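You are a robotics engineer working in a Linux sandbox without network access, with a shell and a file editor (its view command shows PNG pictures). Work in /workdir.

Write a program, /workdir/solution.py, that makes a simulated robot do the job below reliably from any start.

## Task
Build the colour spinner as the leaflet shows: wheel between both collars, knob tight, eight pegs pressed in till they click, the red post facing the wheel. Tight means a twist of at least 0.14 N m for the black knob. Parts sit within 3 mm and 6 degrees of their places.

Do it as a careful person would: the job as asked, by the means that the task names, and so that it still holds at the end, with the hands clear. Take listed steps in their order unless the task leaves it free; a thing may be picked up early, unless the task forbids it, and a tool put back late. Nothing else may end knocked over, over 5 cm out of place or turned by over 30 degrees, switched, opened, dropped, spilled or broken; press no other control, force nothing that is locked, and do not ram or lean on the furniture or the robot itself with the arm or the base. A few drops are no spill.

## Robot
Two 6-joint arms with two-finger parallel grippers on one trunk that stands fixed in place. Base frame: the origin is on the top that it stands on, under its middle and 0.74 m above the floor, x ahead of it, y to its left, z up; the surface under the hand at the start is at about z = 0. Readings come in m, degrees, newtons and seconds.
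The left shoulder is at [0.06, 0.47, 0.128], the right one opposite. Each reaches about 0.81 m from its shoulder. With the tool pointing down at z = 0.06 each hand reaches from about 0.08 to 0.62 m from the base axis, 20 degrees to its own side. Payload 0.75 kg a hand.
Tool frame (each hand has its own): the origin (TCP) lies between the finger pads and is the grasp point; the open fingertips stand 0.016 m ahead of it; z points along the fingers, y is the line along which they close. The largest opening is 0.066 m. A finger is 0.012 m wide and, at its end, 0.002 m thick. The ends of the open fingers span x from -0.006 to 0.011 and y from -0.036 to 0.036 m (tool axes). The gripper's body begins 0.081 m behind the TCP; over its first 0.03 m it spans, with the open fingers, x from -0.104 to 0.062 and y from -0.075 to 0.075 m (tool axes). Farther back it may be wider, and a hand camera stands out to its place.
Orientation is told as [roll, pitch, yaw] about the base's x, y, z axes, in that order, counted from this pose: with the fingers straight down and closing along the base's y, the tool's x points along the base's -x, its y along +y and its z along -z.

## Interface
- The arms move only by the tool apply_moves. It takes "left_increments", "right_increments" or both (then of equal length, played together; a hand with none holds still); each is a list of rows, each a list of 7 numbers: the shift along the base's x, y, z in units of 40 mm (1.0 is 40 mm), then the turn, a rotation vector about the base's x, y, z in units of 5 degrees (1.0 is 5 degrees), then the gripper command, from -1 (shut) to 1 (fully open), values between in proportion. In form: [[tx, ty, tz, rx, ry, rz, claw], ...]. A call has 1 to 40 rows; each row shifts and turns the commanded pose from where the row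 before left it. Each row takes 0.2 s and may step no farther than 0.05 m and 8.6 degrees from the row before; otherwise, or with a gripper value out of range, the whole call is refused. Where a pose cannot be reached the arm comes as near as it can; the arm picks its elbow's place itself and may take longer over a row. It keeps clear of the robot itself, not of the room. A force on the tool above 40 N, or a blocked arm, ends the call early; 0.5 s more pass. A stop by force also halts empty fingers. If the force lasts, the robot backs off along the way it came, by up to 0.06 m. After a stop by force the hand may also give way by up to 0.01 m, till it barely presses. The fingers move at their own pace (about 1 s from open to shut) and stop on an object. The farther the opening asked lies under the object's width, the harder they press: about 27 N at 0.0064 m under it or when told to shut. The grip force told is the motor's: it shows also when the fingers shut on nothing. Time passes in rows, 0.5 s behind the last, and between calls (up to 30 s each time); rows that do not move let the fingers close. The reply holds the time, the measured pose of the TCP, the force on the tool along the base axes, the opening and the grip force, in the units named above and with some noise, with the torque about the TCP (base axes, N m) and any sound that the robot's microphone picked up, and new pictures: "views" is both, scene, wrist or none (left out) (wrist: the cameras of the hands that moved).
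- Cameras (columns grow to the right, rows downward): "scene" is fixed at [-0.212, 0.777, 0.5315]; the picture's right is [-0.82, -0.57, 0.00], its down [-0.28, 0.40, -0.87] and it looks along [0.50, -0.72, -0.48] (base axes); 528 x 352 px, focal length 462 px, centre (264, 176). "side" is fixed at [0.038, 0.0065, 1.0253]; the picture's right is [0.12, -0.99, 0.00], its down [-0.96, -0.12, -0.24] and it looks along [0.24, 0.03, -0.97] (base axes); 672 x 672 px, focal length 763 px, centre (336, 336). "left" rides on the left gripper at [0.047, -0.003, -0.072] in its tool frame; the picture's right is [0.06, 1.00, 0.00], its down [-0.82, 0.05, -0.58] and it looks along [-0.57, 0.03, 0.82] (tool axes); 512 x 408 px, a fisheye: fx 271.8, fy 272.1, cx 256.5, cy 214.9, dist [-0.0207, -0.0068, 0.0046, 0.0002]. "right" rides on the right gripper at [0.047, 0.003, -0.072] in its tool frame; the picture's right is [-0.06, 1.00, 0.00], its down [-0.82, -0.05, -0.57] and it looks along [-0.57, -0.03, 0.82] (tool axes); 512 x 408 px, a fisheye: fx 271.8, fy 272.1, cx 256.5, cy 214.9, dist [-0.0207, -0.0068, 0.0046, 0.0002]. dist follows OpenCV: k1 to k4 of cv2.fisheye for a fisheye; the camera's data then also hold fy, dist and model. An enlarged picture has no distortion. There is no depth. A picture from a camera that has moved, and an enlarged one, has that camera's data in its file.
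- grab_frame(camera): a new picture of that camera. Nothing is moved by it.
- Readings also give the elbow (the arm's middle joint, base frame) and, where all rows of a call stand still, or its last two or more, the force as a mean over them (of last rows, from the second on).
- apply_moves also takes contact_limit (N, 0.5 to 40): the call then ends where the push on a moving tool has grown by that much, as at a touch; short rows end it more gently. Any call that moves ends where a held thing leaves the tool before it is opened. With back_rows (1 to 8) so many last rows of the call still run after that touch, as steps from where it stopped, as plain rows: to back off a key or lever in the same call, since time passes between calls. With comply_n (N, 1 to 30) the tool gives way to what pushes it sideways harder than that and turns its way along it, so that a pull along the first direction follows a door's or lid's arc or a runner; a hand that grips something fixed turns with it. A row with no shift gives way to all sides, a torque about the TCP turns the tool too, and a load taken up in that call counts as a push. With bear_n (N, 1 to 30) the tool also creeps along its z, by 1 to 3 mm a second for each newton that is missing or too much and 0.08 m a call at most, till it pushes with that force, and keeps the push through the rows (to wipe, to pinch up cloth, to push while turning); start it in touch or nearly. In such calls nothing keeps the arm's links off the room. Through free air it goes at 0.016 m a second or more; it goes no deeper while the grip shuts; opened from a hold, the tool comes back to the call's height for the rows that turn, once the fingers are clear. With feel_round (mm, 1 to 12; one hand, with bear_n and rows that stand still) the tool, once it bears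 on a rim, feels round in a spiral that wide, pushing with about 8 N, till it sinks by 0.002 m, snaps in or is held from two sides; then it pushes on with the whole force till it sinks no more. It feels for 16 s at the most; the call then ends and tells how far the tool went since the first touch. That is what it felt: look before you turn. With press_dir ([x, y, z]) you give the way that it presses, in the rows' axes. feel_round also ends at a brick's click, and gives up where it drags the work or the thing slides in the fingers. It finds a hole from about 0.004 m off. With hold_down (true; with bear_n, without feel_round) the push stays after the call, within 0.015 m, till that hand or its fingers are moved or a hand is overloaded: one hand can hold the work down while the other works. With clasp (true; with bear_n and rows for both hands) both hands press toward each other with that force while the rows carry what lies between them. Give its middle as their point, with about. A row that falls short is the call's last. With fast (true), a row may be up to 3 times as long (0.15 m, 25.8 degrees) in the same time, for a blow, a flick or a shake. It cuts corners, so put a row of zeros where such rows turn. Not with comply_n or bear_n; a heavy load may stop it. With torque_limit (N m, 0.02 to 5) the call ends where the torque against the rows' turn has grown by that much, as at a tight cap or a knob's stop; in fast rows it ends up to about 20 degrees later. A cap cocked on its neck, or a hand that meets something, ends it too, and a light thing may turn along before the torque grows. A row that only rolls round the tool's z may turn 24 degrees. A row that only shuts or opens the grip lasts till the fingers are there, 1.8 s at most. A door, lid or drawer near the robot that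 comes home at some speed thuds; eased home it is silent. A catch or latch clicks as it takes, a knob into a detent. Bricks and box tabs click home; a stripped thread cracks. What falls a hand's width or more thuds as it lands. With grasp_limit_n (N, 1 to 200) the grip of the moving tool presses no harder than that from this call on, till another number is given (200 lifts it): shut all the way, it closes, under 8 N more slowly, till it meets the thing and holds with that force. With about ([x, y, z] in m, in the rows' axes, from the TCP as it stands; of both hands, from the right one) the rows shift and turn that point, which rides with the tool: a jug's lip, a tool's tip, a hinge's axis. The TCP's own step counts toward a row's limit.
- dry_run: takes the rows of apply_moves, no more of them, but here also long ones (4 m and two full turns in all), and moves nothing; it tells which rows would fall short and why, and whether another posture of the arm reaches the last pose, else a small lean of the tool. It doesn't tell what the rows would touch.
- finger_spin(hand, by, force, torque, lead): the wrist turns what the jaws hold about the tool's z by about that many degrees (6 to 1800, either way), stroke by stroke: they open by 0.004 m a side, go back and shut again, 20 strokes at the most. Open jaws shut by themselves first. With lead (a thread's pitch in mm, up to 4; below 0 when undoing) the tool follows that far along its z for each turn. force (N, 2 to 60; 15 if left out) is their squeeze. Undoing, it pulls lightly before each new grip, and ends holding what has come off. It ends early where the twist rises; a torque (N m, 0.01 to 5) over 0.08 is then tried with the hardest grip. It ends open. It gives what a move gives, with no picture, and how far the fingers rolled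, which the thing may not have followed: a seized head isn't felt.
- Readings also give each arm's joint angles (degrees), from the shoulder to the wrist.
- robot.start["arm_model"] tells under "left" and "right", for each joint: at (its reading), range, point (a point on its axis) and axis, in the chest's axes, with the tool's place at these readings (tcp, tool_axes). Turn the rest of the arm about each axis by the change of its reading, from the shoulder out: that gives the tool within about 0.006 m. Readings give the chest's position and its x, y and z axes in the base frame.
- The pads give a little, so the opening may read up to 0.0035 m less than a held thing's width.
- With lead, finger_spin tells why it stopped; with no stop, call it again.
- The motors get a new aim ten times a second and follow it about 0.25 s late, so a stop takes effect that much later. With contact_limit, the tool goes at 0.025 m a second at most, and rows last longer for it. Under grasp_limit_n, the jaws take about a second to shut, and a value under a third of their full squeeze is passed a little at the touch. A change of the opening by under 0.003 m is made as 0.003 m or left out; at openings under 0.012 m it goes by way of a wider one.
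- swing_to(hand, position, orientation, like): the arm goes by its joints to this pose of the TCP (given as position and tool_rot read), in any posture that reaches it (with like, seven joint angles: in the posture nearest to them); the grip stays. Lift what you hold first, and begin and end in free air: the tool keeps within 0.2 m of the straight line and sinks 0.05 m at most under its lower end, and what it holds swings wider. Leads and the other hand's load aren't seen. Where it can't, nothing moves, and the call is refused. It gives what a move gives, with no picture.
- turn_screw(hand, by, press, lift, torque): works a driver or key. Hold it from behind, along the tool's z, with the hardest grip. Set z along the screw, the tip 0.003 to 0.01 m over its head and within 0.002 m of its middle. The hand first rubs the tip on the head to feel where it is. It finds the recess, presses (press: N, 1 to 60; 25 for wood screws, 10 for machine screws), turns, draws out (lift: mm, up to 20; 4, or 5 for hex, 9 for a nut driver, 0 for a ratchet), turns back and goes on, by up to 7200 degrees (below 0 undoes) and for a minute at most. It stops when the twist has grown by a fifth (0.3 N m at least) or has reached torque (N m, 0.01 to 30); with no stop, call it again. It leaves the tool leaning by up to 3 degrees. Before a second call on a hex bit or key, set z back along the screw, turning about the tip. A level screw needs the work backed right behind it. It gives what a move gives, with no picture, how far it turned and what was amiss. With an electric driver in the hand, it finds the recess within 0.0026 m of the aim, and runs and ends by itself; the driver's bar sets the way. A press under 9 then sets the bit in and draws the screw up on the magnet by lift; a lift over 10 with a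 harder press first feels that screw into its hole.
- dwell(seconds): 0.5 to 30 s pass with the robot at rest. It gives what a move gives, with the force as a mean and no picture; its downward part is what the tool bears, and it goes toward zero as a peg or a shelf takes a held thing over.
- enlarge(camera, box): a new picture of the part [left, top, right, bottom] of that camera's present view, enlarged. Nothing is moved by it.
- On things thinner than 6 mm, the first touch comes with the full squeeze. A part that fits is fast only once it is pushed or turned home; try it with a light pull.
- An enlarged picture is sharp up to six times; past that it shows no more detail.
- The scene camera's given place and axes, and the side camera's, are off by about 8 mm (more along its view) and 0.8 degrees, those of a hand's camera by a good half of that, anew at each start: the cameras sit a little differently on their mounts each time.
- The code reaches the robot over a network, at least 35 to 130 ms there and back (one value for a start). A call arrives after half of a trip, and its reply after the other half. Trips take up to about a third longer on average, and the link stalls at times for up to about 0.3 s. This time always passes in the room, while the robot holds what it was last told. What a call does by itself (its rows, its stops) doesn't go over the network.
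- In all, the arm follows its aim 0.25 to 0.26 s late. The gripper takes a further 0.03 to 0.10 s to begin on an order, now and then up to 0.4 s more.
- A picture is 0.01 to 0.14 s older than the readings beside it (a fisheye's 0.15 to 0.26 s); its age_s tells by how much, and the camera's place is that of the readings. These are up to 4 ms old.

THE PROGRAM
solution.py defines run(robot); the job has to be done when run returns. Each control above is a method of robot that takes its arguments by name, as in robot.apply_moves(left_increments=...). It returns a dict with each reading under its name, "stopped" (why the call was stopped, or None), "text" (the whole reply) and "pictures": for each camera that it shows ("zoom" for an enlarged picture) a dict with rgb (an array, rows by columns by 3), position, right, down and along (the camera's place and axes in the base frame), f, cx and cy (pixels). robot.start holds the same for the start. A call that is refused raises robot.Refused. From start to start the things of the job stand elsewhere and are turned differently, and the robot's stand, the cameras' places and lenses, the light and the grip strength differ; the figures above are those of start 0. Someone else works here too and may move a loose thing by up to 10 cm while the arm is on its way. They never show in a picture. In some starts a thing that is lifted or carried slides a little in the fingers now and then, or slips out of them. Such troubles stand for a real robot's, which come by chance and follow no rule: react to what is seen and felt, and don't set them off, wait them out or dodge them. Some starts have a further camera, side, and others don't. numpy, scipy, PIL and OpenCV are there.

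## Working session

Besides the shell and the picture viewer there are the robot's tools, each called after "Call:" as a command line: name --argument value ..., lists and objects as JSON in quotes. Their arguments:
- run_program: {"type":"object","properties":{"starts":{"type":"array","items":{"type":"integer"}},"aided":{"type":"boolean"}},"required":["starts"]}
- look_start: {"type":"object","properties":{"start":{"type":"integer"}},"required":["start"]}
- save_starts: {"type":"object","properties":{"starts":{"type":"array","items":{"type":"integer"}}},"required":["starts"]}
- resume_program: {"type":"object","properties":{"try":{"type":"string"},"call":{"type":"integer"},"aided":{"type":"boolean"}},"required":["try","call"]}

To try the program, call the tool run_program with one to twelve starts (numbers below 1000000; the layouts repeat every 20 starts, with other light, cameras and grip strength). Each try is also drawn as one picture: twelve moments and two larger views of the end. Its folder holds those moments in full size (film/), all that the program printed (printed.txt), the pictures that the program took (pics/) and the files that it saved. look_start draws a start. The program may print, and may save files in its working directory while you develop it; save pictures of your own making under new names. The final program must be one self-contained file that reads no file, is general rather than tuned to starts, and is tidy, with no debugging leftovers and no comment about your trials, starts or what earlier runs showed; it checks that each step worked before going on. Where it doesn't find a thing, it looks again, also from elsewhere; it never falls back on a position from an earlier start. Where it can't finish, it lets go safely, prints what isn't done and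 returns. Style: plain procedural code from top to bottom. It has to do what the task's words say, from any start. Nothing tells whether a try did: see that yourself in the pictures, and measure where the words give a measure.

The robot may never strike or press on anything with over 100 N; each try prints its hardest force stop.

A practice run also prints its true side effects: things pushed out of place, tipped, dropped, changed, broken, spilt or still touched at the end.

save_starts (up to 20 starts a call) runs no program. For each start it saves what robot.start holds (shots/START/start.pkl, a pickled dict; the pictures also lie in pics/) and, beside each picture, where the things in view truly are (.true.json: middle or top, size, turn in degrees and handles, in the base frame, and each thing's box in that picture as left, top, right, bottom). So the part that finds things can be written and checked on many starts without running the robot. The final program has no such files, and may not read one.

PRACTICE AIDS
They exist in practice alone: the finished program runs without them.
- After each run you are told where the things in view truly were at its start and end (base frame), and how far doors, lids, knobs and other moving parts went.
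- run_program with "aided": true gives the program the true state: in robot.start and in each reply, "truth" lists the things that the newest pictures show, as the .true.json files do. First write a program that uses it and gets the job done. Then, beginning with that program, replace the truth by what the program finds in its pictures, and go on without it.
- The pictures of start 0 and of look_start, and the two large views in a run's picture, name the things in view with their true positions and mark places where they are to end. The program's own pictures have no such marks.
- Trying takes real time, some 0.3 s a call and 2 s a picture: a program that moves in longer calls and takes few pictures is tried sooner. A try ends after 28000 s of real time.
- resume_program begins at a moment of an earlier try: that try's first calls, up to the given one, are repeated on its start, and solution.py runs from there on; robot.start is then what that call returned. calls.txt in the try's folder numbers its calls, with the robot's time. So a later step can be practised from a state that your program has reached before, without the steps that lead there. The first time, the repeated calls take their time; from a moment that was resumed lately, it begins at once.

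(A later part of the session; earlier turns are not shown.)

```bash
cd /workdir && sed -n 930,1260p solution.py
```

```text
    for ray in blobs(shot, kind, centre, half, thorough):
        yaws = {'collar': [0], 'knob': [0, 18]}.get(kind, [])
        fits += scored(shot, kind, resting(shot, kind, ray, (0, 0, 0), yaws), 0.005)
        settled = kind != 'knob' and any(score > 0.9 and beside(frame, ray) for frame, score in fits)
        if thorough and not settled:
            for tipped in PARTS[kind]['tipped']:
                yaws = np.arange(0, 360, 22.5) if kind == 'post' or tipped[1] % 180 else [0, 18]
                fits += scored(shot, kind, resting(shot, kind, ray, tipped, yaws), 0.007)
    found = []
    for frame, score in sorted(fits, key=lambda fit: -fit[1]):
        if score > 0.5 and frame[0, 3] < LEAFLET and not any(
                beside(better, unit(middle(kind, frame) - eye)) for better in found):
            found.append(frame)
    return found


# ---------------------------------------------------------------- choosing how to reach

TRAVEL = 0.12  # the hand and what it carries pass everything at this height
SPREAD, SPREAD_LYING = 0.018, 0.008  # how much wider than a part the fingers open for it
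ALL_ROUND = np.arange(0, 360, 15) * DEG
PARKED = {'left': (0.36, 0.38, 0.18), 'right': (0.36, -0.32, 0.18)}


def other(side):
    return 'left' if side == 'right' else 'right'


def azimuth(side, point):
    return heading(point[:2] - SHOULDER[side][:2])


def ease(side, tool):
    """How well the arm can take a pose: 1 is easy, and below 0 it is at a limit.

    The elbow is kept from swinging back or outward, where there may be a wall.
    """
    q, span = wanted_joints(side, tool), norm(wrist_offset(side, tool))
    inward = q[0] * (1 if side == 'right' else -1)
    elbow = ELBOW_OFFSET * np.cos(q[1]) + UPPER_ARM * np.sin(q[1])
    roll, bend, spin = abs(q[3:] / DEG)
    margins = ((76 - inward / DEG) / 3, (elbow + 0.11) / 0.025, (elbow * np.sin(inward) + 0.035) / 0.025,
               (0.596 - span) / 0.025, (bend - 15) / 20, (122 - bend) / 10, (85 - roll) / 20, (168 - spin) / 15)
    return min(1, *margins) - roll / 400 - spin / 700


def viewpoint(side, points, nearest=-1):
    """How well, and from which pose, the hand's camera can look at these points."""
    arm, centre, options = arms[side], (points.max(0) + points.min(0)) / 2, []
    for back, lean, height in ((-0.02, 0, 0.17), (0.01, 0, 0.17), (0, 0, 0.22), (0.04, 10, 0.17), (0.04, 10, 0.22),
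                               (0.1, 20, 0.17), (0.17, 25, 0.17)):
        for yaw in np.arange(-90, 91, 15) * DEG:
            tool = grasp_pose(carry(flat(*centre[:2], height, yaw), (-back, 0, 0)), yaw, lean * DEG)
            shown = in_view(arm['lens'], project(arm['lens'], carry(inv(tool @ arm['mount']), points))).mean()
            reach = ease(side, tool)
            score = min(reach, 5 * reach) + 2 * shown - 3 * back - 2 * height - 0.1 * abs(yaw)
            options.append((score - 9 * (back < nearest), tool))
    return max(options, key=lambda option: option[0])


@cache
def hand_points(opening):
    """Points on the fingers, the gripper's body and its camera, in the tool's frame."""
    levels = np.arange(-80, 17, 4)
    low, high, inner, outer = (np.interp(levels, [-81, -45, -10, 16], marks) for marks in (
        [-31, -23, -10, -1], [28, 26, 14, 9], [8, 6, 2.6, 0], [45, 29, 13.4, 2]))
    finger = np.vstack([np.c_[low + share * (high - low), y, levels] for share in (0, 0.5, 1) for y in (inner, outer)])
    finger = finger / 1000 + [0, opening / 2, 0]
    body = [(x, y, -0.081) for x in np.linspace(-0.104, 0.062, 12) for y in np.linspace(-0.075, 0.075, 11)]
    lens = [(x, y, -0.062) for x in (0.04, 0.055, 0.07) for y in (-0.02, 0, 0.02)]
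    return np.vstack([finger, finger * [1, -1, 1], body, lens])


def cylinders(points):
    """A row of upright cylinders, as x, y, radius and top, that covers a convex body."""
    corners = cv2.boxPoints(cv2.minAreaRect(np.float32(points[:, :2] * 1000))) / 1000
    short, long = sorted(corners[1:3] - corners[:2], key=norm)
    count = round(1.4 * norm(long) / norm(short))
    ticks = (np.arange(count) - (count - 1) / 2) / max(count - 1, 1) * (1 - norm(short) / norm(long))
    return [(*(corners.mean(0) + tick * long), norm(short) / 2 + 0.001, points[:, 2].max()) for tick in ticks]


def obstacles(kind, part):
    """Cylinders round the trunk, the spindle and all small parts but the one at this pose.

    A post that has not been made out counts as standing on the board, facing all ways.
    """
    spindle = carry(things['base'], SPINDLE)
    found = [(0, 0, 0.06, 1)]
    if norm(spindle[:2] - part[:2, 3]) > 0.008:
        found.append((*spindle[:2], 0.016, 0.108))
    others = [(name, frame) for name, frames in job['loose'].items() for frame in frames]
    others += [('post', frame) for frame in sockets('post')[:4] if kind != 'post' and not job['loose']['post']]
    others += [('peg', things['wheel'] @ flat(*hole(k))) for k in job['pegs']]
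    for name, frame in others:
        if norm((frame - part)[:2, 3]) > 0.008:
            found += [each for body in shown_bodies(name, upright(frame)) for each in cylinders(carry(frame, body))]
    return np.array(found)


def merit(side, tool, opening, around):
    """How well the hand can come down to a pose between the things around it."""
    reach = ease(side, tool) if abs(tool[2, 1]) < 0.45 and tool[2, 2] < -0.6 else -9
    if reach < -0.5:
        return reach - 10
    reach = min(reach, ease(side, raised(tool, max(TRAVEL - tool[2, 3], 0.02))))
    points = carry(tool, hand_points(opening))
    beside = norm(points[:, None, :2] - around[:, :2], axis=2) - around[:, 2]
    room = np.maximum(beside, points[:, 2:] - around[:, 3]).min()
    clear = np.min([points[:, 2]] + [np.maximum(outside(name, points), points[:, 2] - top_of(name)) for name in things])
    free = min(1 - abs(tool[2, 1]), room / 0.008, clear / 0.002)
    return reach * free if min(reach, free) > 0 else min(reach, free)


def grasp(kind, spin, lean, pad=None):
    """The tool's pose in a part's frame: leaning off the part's axis, in a direction that is spun round it."""
    return grasp_pose(PARTS[kind]['grip'] * UP, spin, lean, pad or PARTS[kind]['pad'])


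def holds(kind, part):
    """Groups of grasps, each group round the part's axis.

    A lying part can also be taken roughly, from any side, to be laid elsewhere. Such grasps have no lean.
    """
    width = PARTS[kind]['width']
    pad, spread = (None, SPREAD) if upright(part) else (FINGERTIPS, SPREAD_LYING)
    for lean in np.array(range(-20 * (kind == 'post'), 46, 5) if upright(part) else range(-180, 180, 5)) * DEG:
        for spins in ALL_ROUND[::12 if upright(part) else 6, None] if kind == 'post' else [ALL_ROUND]:
            yield [dict(hold=grasp(kind, spin, lean, pad), spin=spin, lean=lean, width=width,
                        opening=width + spread, square=1) for spin in spins]
    for yaw in [] if upright(part) or kind == 'post' else ALL_ROUND + heading(part[:, 2]):
        across = carry(flat(0, 0, 0, -yaw), surface(kind, part))
        centre = carry(flat(0, 0, 0, yaw), (across.max(0) + across.min(0)) / 2)
        square = 1 - 0.6 * abs(np.sin(2 * (yaw - heading(part[:, 2]))))
        yield [dict(hold=inv(part) @ grasp_pose(centre, yaw, lean * DEG, FINGERTIPS), spin=0, lean=None,
                    opening=np.ptp(across[:, 1]) + spread, square=square) for lean in range(-40, 41, 10)]


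def takings(kind, part):
    """For each hand, the best grasp of each group that it can take on a part."""
    around, found = obstacles(kind, part), []
    for group in holds(kind, part):
        for side in arms:
            ways = [dict(way, part=part, side=side, merit=merit(side, part @ way['hold'], way['opening'], around))
                    for way in group if (part @ way['hold'])[2, 2] < -0.69]
            found += sorted(ways, key=lambda way: way['merit'])[-1:]
    return [dict(way, merit=way['merit'] * way['square']) for way in found if way['merit'] > -0.1]


def putting(kind, way, in_hand, target):
    """The merit of the best way round in which a hand can set a part at a target, and that turn."""
    around = obstacles(kind, target)
    return max((merit(way['side'], target @ flat(0, 0, 0, turn) @ inv(in_hand), way['opening'], around), turn)
               for turn in ([0] if kind == 'post' else ALL_ROUND))


def suits(kind, way, target, relay):
    """The knob and the wheel are fitted from straight above, and the post from behind its pointer."""
    if way['lean'] is None or abs(way['lean']) > 46 * DEG:
        return not upright(target)
    if kind == 'post':
        return relay or (way['spin'] == 0 and way['lean'] > -21 * DEG)
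    return relay or way['lean'] == 0 or kind in ('collar', 'peg')


def best_way(kind, grasps, target, favourite=None, relay=None):
    """Of these grasps, the best one for bringing a part to a target: its place, or else a relay."""
    ways = [dict(merit=-9, worth=-9)]
    for way in grasps:
        if suits(kind, way, target, relay):
            merits = way['merit'], putting(kind, way, inv(way['hold']), target)[0]
            awkward = 0.3 if way['lean'] is None else abs(way['lean'] / DEG - PARTS[kind]['lean']) / 500
            worth = min(merits) + 0.2 * max(merits) - awkward - 0.5 * (favourite == other(way['side']))
            ways.append(dict(way, merit=min(merits), worth=worth))
    return dict(max(ways, key=lambda way: way['worth']), relay=relay, detours=0)


def standing_relays(kind):
    """Places where a part can be stood to be taken anew, each with the thing that it is on."""
    if kind == 'post':
        return [('board', flat(*POST_PLACE, k * 90 * DEG)) for k in range(4)]
    if kind == 'peg':
        return [('board', flat(*PEG_PLACES[k])) for k in job['bare']]
    if job['mounted']:
        return [('wheel', flat(0, 0, DISC, (k + 0.5) * 45 * DEG) @ flat(0.054, 0)) for k in (1, 2, 3, 6, 7)]
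    if kind == 'wheel':
        return []
    return [('base', flat(*SPINDLE[:2], BASE_TOP, k * 60 * DEG) @ flat(0.06, 0)) for k in range(1, 6)]


def lying_relays(kind, part):
    """The ways round in which a fallen part can be laid on a free spot: near the right hand, or between both."""
    around = obstacles(kind, part)
    spots = np.array([[x, y, 0] for x in np.arange(0.24, 0.43, 0.01) for y in np.arange(-0.2, 0.06, 0.01)])
    room = (norm(spots[:, None, :2] - around[:, :2], axis=2) - around[:, 2]).min(1)
    room = np.min([room, *(abs(outside(name, spots)) for name in things)], axis=0).clip(0, 0.04)
    places = [spots[np.argmax(room - 0.15 * norm(spots - (0.3, y, 0), axis=1))] for y in (-0.15, 0.04)]
    rests = [at_rest(kind, np.array(tipped) * DEG) for tipped in PARTS[kind]['tipped'] if norm(tipped) % 180]
    rest = max(rests, key=lambda rest: rest[2, :3] @ part[2, :3] if kind == 'post' else -abs(rest - part)[2, 2])
    return [('board', inv(things['board']) @ flat(*place[:2], relief(place), yaw) @ rest)
            for place in places for yaw in ALL_ROUND[::2]]


def promise(way):
    """A way's merit, less what its relays cost and more if it is a close call."""
    return way['merit'] - way['detours'] - 0.5 * (way['merit'] < 0.1) - 2 * (way['merit'] < -0.1)


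def choose_way(kind, parts, target, favourite=None, may_lie=True):
    """The best way to bring one of these parts to a target: directly, or else by relays."""
    way, detour = best_way(kind, [], target), 0.6 if kind == 'peg' else 0.1
    for part in parts:
        if way['merit'] < 0.4:
            way = max(way, best_way(kind, takings(kind, part), target, favourite), key=promise)
    if not parts or promise(way) >= 0.5 - detour:
        return way
    part, grasps = parts[0], takings(kind, parts[0])
    relays = standing_relays(kind) + (lying_relays(kind, part) if may_lie and not upright(part) else [])
    for anchor, place in relays:
        if way['merit'] > (0.7 if upright(place) else 0.3):
            break
        between = things[anchor] @ place
        first = best_way(kind, grasps, between, relay=(anchor, place))
        if first['merit'] > max(-0.1, promise(way) + detour + 0.05):
            if upright(place):
                onward = best_way(kind, takings(kind, between), target)
            else:
                onward = first if upside_down(part) else choose_way(kind, [between], target, may_lie=False)
            first.update(merit=min(first['merit'], onward['merit']), detours=onward['detours'] + detour)
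            way = max(way, first, key=promise)
    return way


# ---------------------------------------------------------------- getting about and keeping track

TABLE = [np.array([x, y, 0]) for y in (-0.1, 0.1, -0.3, 0.3) for x in (0.34, 0.18)]


def lift_needed(side, tool):
    """How far a pose has to be raised for the hand and what it holds to pass over everything."""
    held = arms[side]['held']
    points = np.vstack([hand_points(0.05)] + ([surface(held['kind'], held['pose'])] if held else []))
    return TRAVEL - carry(tool, points)[:, 2].min()


def route(side, goal):
    """The legs that bring the tool over everything to a pose."""
    start = true_pose(side)
    if norm(goal[:2, 3] - start[:2, 3]) < 0.012 and norm(untwist(inv(start) @ goal)[3:]) < 15 * DEG:
        return [(goal, FAST)]
    lifts = [(frame, lift_needed(side, frame)) for frame in (start, goal)]
    return [(raised(frame, lift), FAST) for frame, lift in lifts if lift > 0] + [(goal, FAST)]


def settle(goal):
    """The legs that end at a pose always from the same side, so that friction acts alike."""
    start = raised(goal, 0.012)
    start[:3, 3] += 0.005 * goal[:3, 1]
    return [(start, 0.01), (goal, SLOW)]


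def park(side):
    """Takes a hand out of the way, to its own side."""
    goal = grasp_pose(PARKED[side], 0)
    if norm((goal - true_pose(side))[:3, 3]) > 0.02:
        move(side, *route(side, goal))


def view(points, favourite=None):
    """Looks at some points from above, with the hand that sees them best."""
    options = []
    for side, arm in arms.items():
        score, tool = viewpoint(side, points)
        burden = 0 if arm['held'] is None else 3 if arm['held']['kind'] == 'wheel' else 1
        options.append((score + 1.5 * (side == favourite) - burden, side, tool))
    _, side, tool = max(options, key=lambda option: option[0])
    park(other(side))
    return look(side, *route(side, tool), opening=None if arms[side]['held'] else FULL_OPENING)


def unhidden(shot, name):
    """The picture without the parts of it where something stands in front of this thing."""
    hiding = [carry(held_pose(side), body) for side, arm in arms.items() if arm['held']
              for body in PARTS[arm['held']['kind']]['bodies']]
    if job['mounted'] and name != 'board':
        bodies = [STACK] + [PEG_BODY + hole(k) for k in job['pegs']] + [WHEEL_DISC] * (name == 'base')
        hiding += [carry(things['wheel'], body) for body in bodies]
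    rest = dict(shot)
    for points in hiding:
        cover_body(rest, points)
    return rest


def tie(name):
    """Once the wheel is on the spindle, the base and the wheel shift together."""
    if job['mounted'] and name != 'board':
        gap = (things['wheel'][:3, 3] - carry(things['base'], SPINDLE))[:2]
        things['base' if name == 'wheel' else 'wheel'][:2, 3] += gap if name == 'wheel' else -gap


def align_holes(shot):
    """Turns the wheel's pose so that its holes lie on the picture's dark spots."""
    turns = np.arange(-22, 22, 0.5) * DEG
    spots = np.vstack([circle(hole(k), 0.002, 8)[0] for k in range(8)])
    pixels = np.array([project(shot, carry(inv(camera(shot)) @ things['wheel'] @ flat(0, 0, 0, turn), spots))
                       for turn in turns])
    brightness, shown = sample(shot['tints'], pixels)[..., 2], in_view(shot, pixels)
    if shown.any():
        dark = shown & (brightness < np.median(brightness[shown]) - 1)
        counts = np.convolve(dark.sum(1), np.array([1, 2, 3, 4, 3, 2, 1]) / 16, 'same')
        if counts.max() > 3:
            things['wheel'] = things['wheel'] @ flat(0, 0, 0, turns[np.argmax(counts)])


def follow(shot, name):
    """Keeps up with the board, the base or the wheel, which may have shifted a little."""
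    loosen(name, 0.0015, *((4 * DEG, 0.0002, 0.2 * DEG) if name == 'wheel' else (0.3 * DEG,)))
    shot = unhidden(shot, name)
    if name == 'wheel' and job['mounted']:
        align_holes(shot)
    found = track(shot, name)
    tie(name)
    return found


def count_sectors(shot):
    """Tells by the sectors' colours which of the wheel's eight holes is which."""
    middles = circle(DISC * UP, 0.048, 8)[0]
    pixels = project(shot, carry(inv(camera(shot)) @ things['wheel'], middles))
    tints, colours = sample(shot['tints'], pixels[None])[0, :, :2], wheel_pattern(*middles.T[:2, None])[0][0, :, :2]
    shown = in_view(shot, pixels)
```

```bash
cd /workdir && sed -n 1260,1565p solution.py
```

```text
    shown = in_view(shot, pixels)
    if shown.sum() >= 4:
        seen, *expected = (unit((each[shown] - each[shown].mean(0)).ravel())
                           for each in [tints] + [np.roll(colours, k, 0) for k in range(8)])
        scores = np.array(expected) @ seen
        if scores.max() > scores[0] + 0.3:
            things['wheel'] = things['wheel'] @ flat(0, 0, 0, np.argmax(scores) * 45 * DEG)


def locate(name, favourite=None, place=np.eye(4)):
    """Makes sure where the board, the base or the wheel is. Returns a picture of it and of a place on it."""
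    last = things[name][:3, 3].copy()
    points = carry(things[name], np.vstack([BIG[name]['extent'], circle(place[:3, 3] + 0.03 * UP, 0.025, 8)[0]]))
    for aside in ((0, 0, 0), (0, -0.1, 0), (0, 0.1, 0), (0.08, 0, 0), (-0.08, 0, 0)):
        shot = view(points + aside, favourite)
        found = follow(shot, name)
        if not found and job['mounted'] and name != 'board':
            found = discover(shot, 'wheel', things['wheel'][2, 3], last, 0.14)
            tie('wheel')
            found = found and (name == 'wheel' or discover(unhidden(shot, name), name, 0, things[name][:3, 3], 0.04))
        elif not found:
            found = discover(shot, name, last[2], last, 0.14)
        if found:
            if name == 'wheel':
                count_sectors(unhidden(shot, name))
            return shot if norm(things[name][:3, 3] - last) < 0.03 else locate(name, favourite, place)
    raise Trouble(f'the {name} is not to be found')


def in_place(kind, frame):
    """Whether a part at this pose is one of those that are already fitted."""
    if norm(frame[:2, 3] - carry(things['base'], SPINDLE)[:2]) < 0.012:
        return True
    return kind == 'peg' and any(norm((frame[:3, 3] - carry(things['wheel'], hole(k)))[:2]) < 0.01 for k in job['pegs'])


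def note_parts(shot, sought, centre, thorough):
    """Brings the loose parts up to date with a picture. Returns those of the kind sought, the handiest first."""
    shot, seen = unhidden(shot, 'wheel'), {}
    for kind, known in job['loose'].items():
        found = spot(shot, kind, centre * [1, 1, 0] + 0.025 * UP, thorough=thorough and kind == sought)
        seen[kind] = [frame for frame in found if not in_place(kind, frame)]
        job['loose'][kind] = seen[kind] + [frame for frame in known if not visible(shot, middle(kind, frame))]
    for k, place in enumerate(carry(things['board'], PEG_PLACES)):
        if any(norm(frame[:3, 3] - place) < 0.005 for frame in job['loose']['peg']):
            job['bare'].discard(k)
        elif visible(shot, place):
            job['bare'].add(k)
    return sorted(seen[sought], key=lambda frame: norm(frame[:3, 3] - SHOULDER['right']))


def searches(kind):
    """Looks, view after view, for loose parts of a kind: where one was left, on the board, then all round.

    Yields the parts of each view, and whether they have to be looked at more closely.
    """
    if kind == 'wheel':
        yield [things['wheel']], False
        return
    left_at, upset = job['left_at'], job['upset']
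    job.update(left_at=None, upset=False)
    places = [(name, things[name][:3, 3]) for name in ('board', 'base')] + [(None, point) for point in TABLE]
    if left_at is not None:
        places.sort(key=lambda place: (place[0] is None, norm(place[1] - left_at)))
        places.insert(0, (support(left_at), left_at))
    for name, point in places:
        if name:
            shot = locate(name, place=flat(*POST_PLACE + 0.04 * UP) if (name, kind) == ('board', 'post') else np.eye(4))
        else:
            shot = view(rectangle(point * [1, 1, 0], 0.18, 0.22, 6)[0])
        if not upset:
            yield note_parts(shot, kind, point, False), False
        for part in sorted(note_parts(shot, kind, point, True), key=upright):
            yield [part], True


# ---------------------------------------------------------------- taking and putting

def holding():
    return any(arm['held'] for arm in arms.values())


def held_pose(side):
    return true_pose(side) @ arms[side]['held']['pose']


def grips(side, width):
    """Whether the fingers are as far apart as a part is wide."""
    return abs(arms[side]['opening'] + 0.0015 - width) < 0.004


def see_held(shot, side):
    """Measures how the part sits in the fingers, where it may have slid."""
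    held = arms[side]['held']
    kind, axes = held['kind'], flat(0, 0, PARTS[held['kind']]['grip'], held['way']['spin'])
    require(grips(side, held['way']['width']), f'the {kind} is not in the fingers')
    if held['way']['lean'] is None:
        return
    outline, seen = part_outline(kind), inv(camera(shot)) @ held_pose(side)
    doubt = covariance([0.002, 0.002, 0.002, 2 * DEG, 2 * DEG, 3 * DEG] if kind == 'wheel' else
                       [0.002, 0.0007, 0.002, 1 * DEG, 3 * DEG, 5 * DEG if kind == 'knob' else 0.01], axes)
    fits = [fit_outline(shot, outline, seen, doubt, reaches) for reaches in ((3, 2, 2), (12, 8, 5, 3, 2))]
    shift, _, share, hits = max(fits, key=lambda fit: fit[3])
    if share < 0.7:
        slides = [axes @ pose((0, 0, drop), (0, swing * DEG, 0)) @ inv(axes)
                  for drop in (0, -0.004) for swing in (-12, 0, 12)]
        slides += [flat(x, y, 0, turn * DEG) for x in (-0.012, 0, 0.012) for y in (-0.012, 0, 0.012)
                   for turn in (-6, 0, 6) if kind == 'wheel']
        slid = max((fit_outline(shot, outline, seen @ slide, doubt, (12, 8, 5, 3, 2)) + (slide,) for slide in slides),
                   key=lambda fit: fit[3])
        if slid[2] > 0.75 and slid[3] > 1.2 * hits:
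            shift, share = untwist(slid[4] @ twist(slid[0])), slid[2]
    held.update(sure=share > 0.33, clearest=max(held['clearest'], share))
    if share > max(0.42, (0.6 if kind == 'post' else 0.78) * held['clearest']):
        held['pose'] = held['pose'] @ twist(shift)
    require(held['sure'], f'the {kind} is not seen in the fingers')


def refit(shot, kind, part, doubt):
    """A part's pose in a new picture."""
    if kind == 'wheel':
        require(follow(shot, 'wheel'), 'the wheel is not where it was')
        return things['wheel']
    name = support(middle(kind, part))
    if name:
        place = inv(things[name]) @ part
        follow(shot, name)
        part = things[name] @ place
    part, share = max((fit_part(shot, kind, part @ flat(0, 0, 0, turn * DEG), each) for each in (doubt, 0.001)
                       for turn in ((0, 12, -12) if kind == 'knob' else (0,))), key=lambda fit: fit[1])
    require(share + 0.3 * coloured(shot, kind, part) > 0.55, f'the {kind} is not where it was')
    return part


def drawn_off(part, tool, height):
    """A tool's pose, shifted along the axis of a standing part, or straight up from a lying one."""
    return pose(height * (part[:3, 2] if upright(part) else UP)) @ tool


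def approach(kind, way):
    """Brings the open hand over a part. Returns its picture, and how high it is above the grasp."""
    side, goal = way['side'], way['part'] @ way['hold']
    over = surface(kind, way['part'])[:, 2].max() + 0.012 - carry(goal, FINGERTIPS)[2]
    park(other(side))
    goal = drawn_off(way['part'], goal, over)
    return look(side, *route(side, raised(goal, 0.02)), (goal, SLOW), opening=way['opening']), over


def find_way(kind, target, favourite):
    """Finds a loose part of this kind and a way to bring it to the target."""
    for parts, doubtful in searches(kind):
        for _ in range(3):
            way = choose_way(kind, parts, target, favourite)
            if way['merit'] < -0.1:
                break
            if not doubtful:
                return way
            centre, axis = middle(kind, way['part']), way['part'][:3, 2]
            shot = unhidden(approach(kind, way)[0], 'wheel')
            parts = [frame for frame in spot(shot, kind, centre, 0.07 if kind == 'post' else 0.03, True)
                     if norm(middle(kind, frame) - centre) < 0.02][:1]
            if not parts:
                part, share = fit_part(shot, kind, way['part'], 0.004)
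                parts = [part] if share > (0.55 if kind == 'collar' else 0.75) else []  # brass may glare
            job['loose'][kind] = parts + [frame for frame in job['loose'][kind] if frame is not way['part']]
            if parts and norm(middle(kind, parts[0]) - centre) < 0.005 and (
                    abs(parts[0][:3, 2] @ axis) if kind == 'collar' else parts[0][:3, 2] @ axis) > 0.97:
                return way
    raise Trouble(f'no loose {kind} is to be found within reach')


def take_hold(kind, way):
    """Comes down on a part, looking as it goes, and shuts the fingers on it."""
    side, arm = way['side'], arms[way['side']]
    job['left_at'] = way['part'][:3, 3]
    shot, over = approach(kind, way)
    part = refit(shot, kind, way['part'], 0.005)
    for _ in range(3):
        goal = part @ way['hold']
        part = refit(look(side, (drawn_off(part, goal, over), 0.008), (goal, SLOW)), kind, part, 0.002)
        if norm((part @ way['hold'] - true_pose(side))[:3, 3]) < 0.002:
            break
    move(side, opening=0, rest=5)
    way.setdefault('width', max(arm['opening'] + 0.0015, 0.012))
    require(grips(side, way['width']), f'the fingers missed the {kind}')
    in_hand = inv(true_pose(side)) @ part
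    in_hand[1, 3] -= carry(in_hand, carry(way['hold'], FINGERTIPS))[1]
    arm['held'] = dict(kind=kind, way=way, pose=in_hand, origin=true_pose(side), sure=True, clearest=0)


def pick(kind, way):
    """Takes a part, lifts it a little and looks how it sits."""
    side, taken = way['side'], way['part'][:3, 3]
    take_hold(kind, way)
    for frames in job['loose'].values():
        frames[:] = [frame for frame in frames if norm(frame[:3, 3] - taken) > 0.008]
    job['bare'] |= {k for k, place in enumerate(carry(things['board'], PEG_PLACES)) if norm(place - taken) < 0.005}
    see_held(look(side, (drawn_off(way['part'], true_pose(side), 0.03), SLOW)), side)


def hover(side, anchor, place, height, tolerance, watcher=None):
    """Holds the part over its place on the anchor. Returns the tool's pose that puts it there."""
    held = arms[side]['held']

    def goal():
        return things[anchor] @ place @ flat(0, 0, 0, held['turn']) @ inv(held['pose'])

    def check(*legs):
        if watcher:
            move(side, *legs)
        shot = look(watcher) if watcher else look(side, *legs)
        see_held(shot, side)
        require(follow(shot, anchor) or anchor == 'board', f'the {anchor} is not where it was')

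    if not watcher:
        park(other(side))
    if len(route(side, goal())) > 1:
        check(*route(side, raised(goal(), max(height + 0.02, lift_needed(side, goal())))))
    for count in range(5):
        check(*settle(raised(goal(), height)))
        miss = carry(flat(0, 0, 0, -facing(goal())), (held_pose(side) - things[anchor] @ place)[:3, 3])
        if norm(miss[:2] * [0.5, 1]) < tolerance * (1 + count / 4):
            break
    return goal()


def feel_round(side):
    """Lets the tool feel round in a small spiral until the part sinks."""
    reply = job['robot'].apply_moves(**{side + '_increments': [[0, 0, 0, 0, 0, 0, -1]] * 5},
                                     bear_n=5, press_dir=[0, 0, -1], feel_round=3)
    note(reply)
    lose_aim(side)


def lower(side, goal, heights):
    """Lowers the tool by stages to a pose, feeling for the way wherever the part is held up."""
    for height in heights:
        if true_pose(side)[2, 3] - goal[2, 3] > height + 0.002:
            move(side, (raised(goal, height), SLOW), push=0, contact_limit=20)
        if true_pose(side)[2, 3] - goal[2, 3] > height + 0.004:
            feel_round(side)
            goal = raised(true_pose(side), goal[2, 3] - true_pose(side)[2, 3])
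    return true_pose(side)[2, 3] - goal[2, 3]


def part_with(side):
    """Notes where the held part has left the hand."""
    if arms[side]['held']:
        job['left_at'] = held_pose(side)[:3, 3]
        if arms[side]['held']['kind'] == 'wheel':
            things['wheel'] = flat(*job['left_at'][:2], TRAY_FLOOR, heading(held_pose(side)[:, 0]))
            forget('wheel')
    arms[side]['held'] = None


def let_go(side, rise=0.05):
    """Opens the fingers and lifts the hand."""
    held = arms[side]['held']
    part_with(side)
    move(side, opening=held['way']['opening'] if held else PARTS['knob']['width'] + SPREAD, rest=4)
    move(side, (raised(true_pose(side), rise), 0.008), push=0)
    regain_aim(side)


def put_down(side, anchor, place):
    """Sets the held part on a place from where it can be taken again."""
    if arms[side]['held']['kind'] in ('peg', 'post') and upright(place):
        lower(side, hover(side, anchor, place, 0.017, 0.0007), [0.004, 0])
    else:
        move(side, (hover(side, anchor, place, 0.012, 0.003), SLOW), push=0)
    let_go(side)


def put_back(side):
    """Sets the held part down where it was taken."""
    origin = arms[side]['held']['origin']
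    park(other(side))
    move(side, *route(side, raised(origin, 0.04)), *settle(raised(origin, 0.016)))
    lower(side, origin, [0.003, 0])
    let_go(side)


def fetch(kind, anchor, place, favourite=None):
    """Gets a part into a hand that can fit it at a place on the anchor. Returns that hand."""
    for _ in range(4):
        if not holding():
            pick(kind, find_way(kind, things[anchor] @ place, favourite))
        side, held = next((side, arm['held']) for side, arm in arms.items() if arm['held'])
        relay = held['way']['relay']
        target = things[relay[0]] @ relay[1] if relay else things[anchor] @ place
        score, held['turn'] = putting(kind, held['way'], held['pose'], target)
        if score < -0.8 or not held['sure']:
            put_back(side)
        elif relay:
            put_down(side, *relay)
        else:
            return side
    raise Trouble(f'the {kind} cannot be brought to its place')


# ---------------------------------------------------------------- the steps

COLLAR_SEAT, WHEEL_SEAT = flat(*SPINDLE[:2], BASE_TOP), flat(*SPINDLE[:2], BASE_TOP + 0.012)
TOP_COLLAR_SEAT, KNOB_SEAT = flat(0, 0, HUB_TOP), flat(0, 0, HUB_TOP + 0.012)
POST_SEAT = flat(*SOCKET - 0.006 * UP, np.pi)
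STACK = lathe((DISC, HUB_RADIUS), (0.071, HUB_RADIUS))
```

```bash
cd /workdir && cp solution.py cand_v045.py && grep -n -i -E "LOG|TRUTH|#DEV|open\(|import |start [0-9]|trial|run [0-9]" solution.py | head
```

```text
9:from functools import cache
11:import cv2
12:import numpy as np
13:from scipy.spatial.transform import Rotation
143:    red, green, blue = np.log(cv2.GaussianBlur(shot['plain'], (0, 0), 1) + 6).transpose(2, 0, 1)
384:    red, green, blue = np.log(SECTORS[(np.arctan2(y, x) // (45 * DEG)).astype(int) % 8]).transpose(2, 0, 1)
859:    count, labels, stats, _ = cv2.connectedComponentsWithStats(cv2.morphologyEx(mask, cv2.MORPH_OPEN, np.ones((3, 3))))
```

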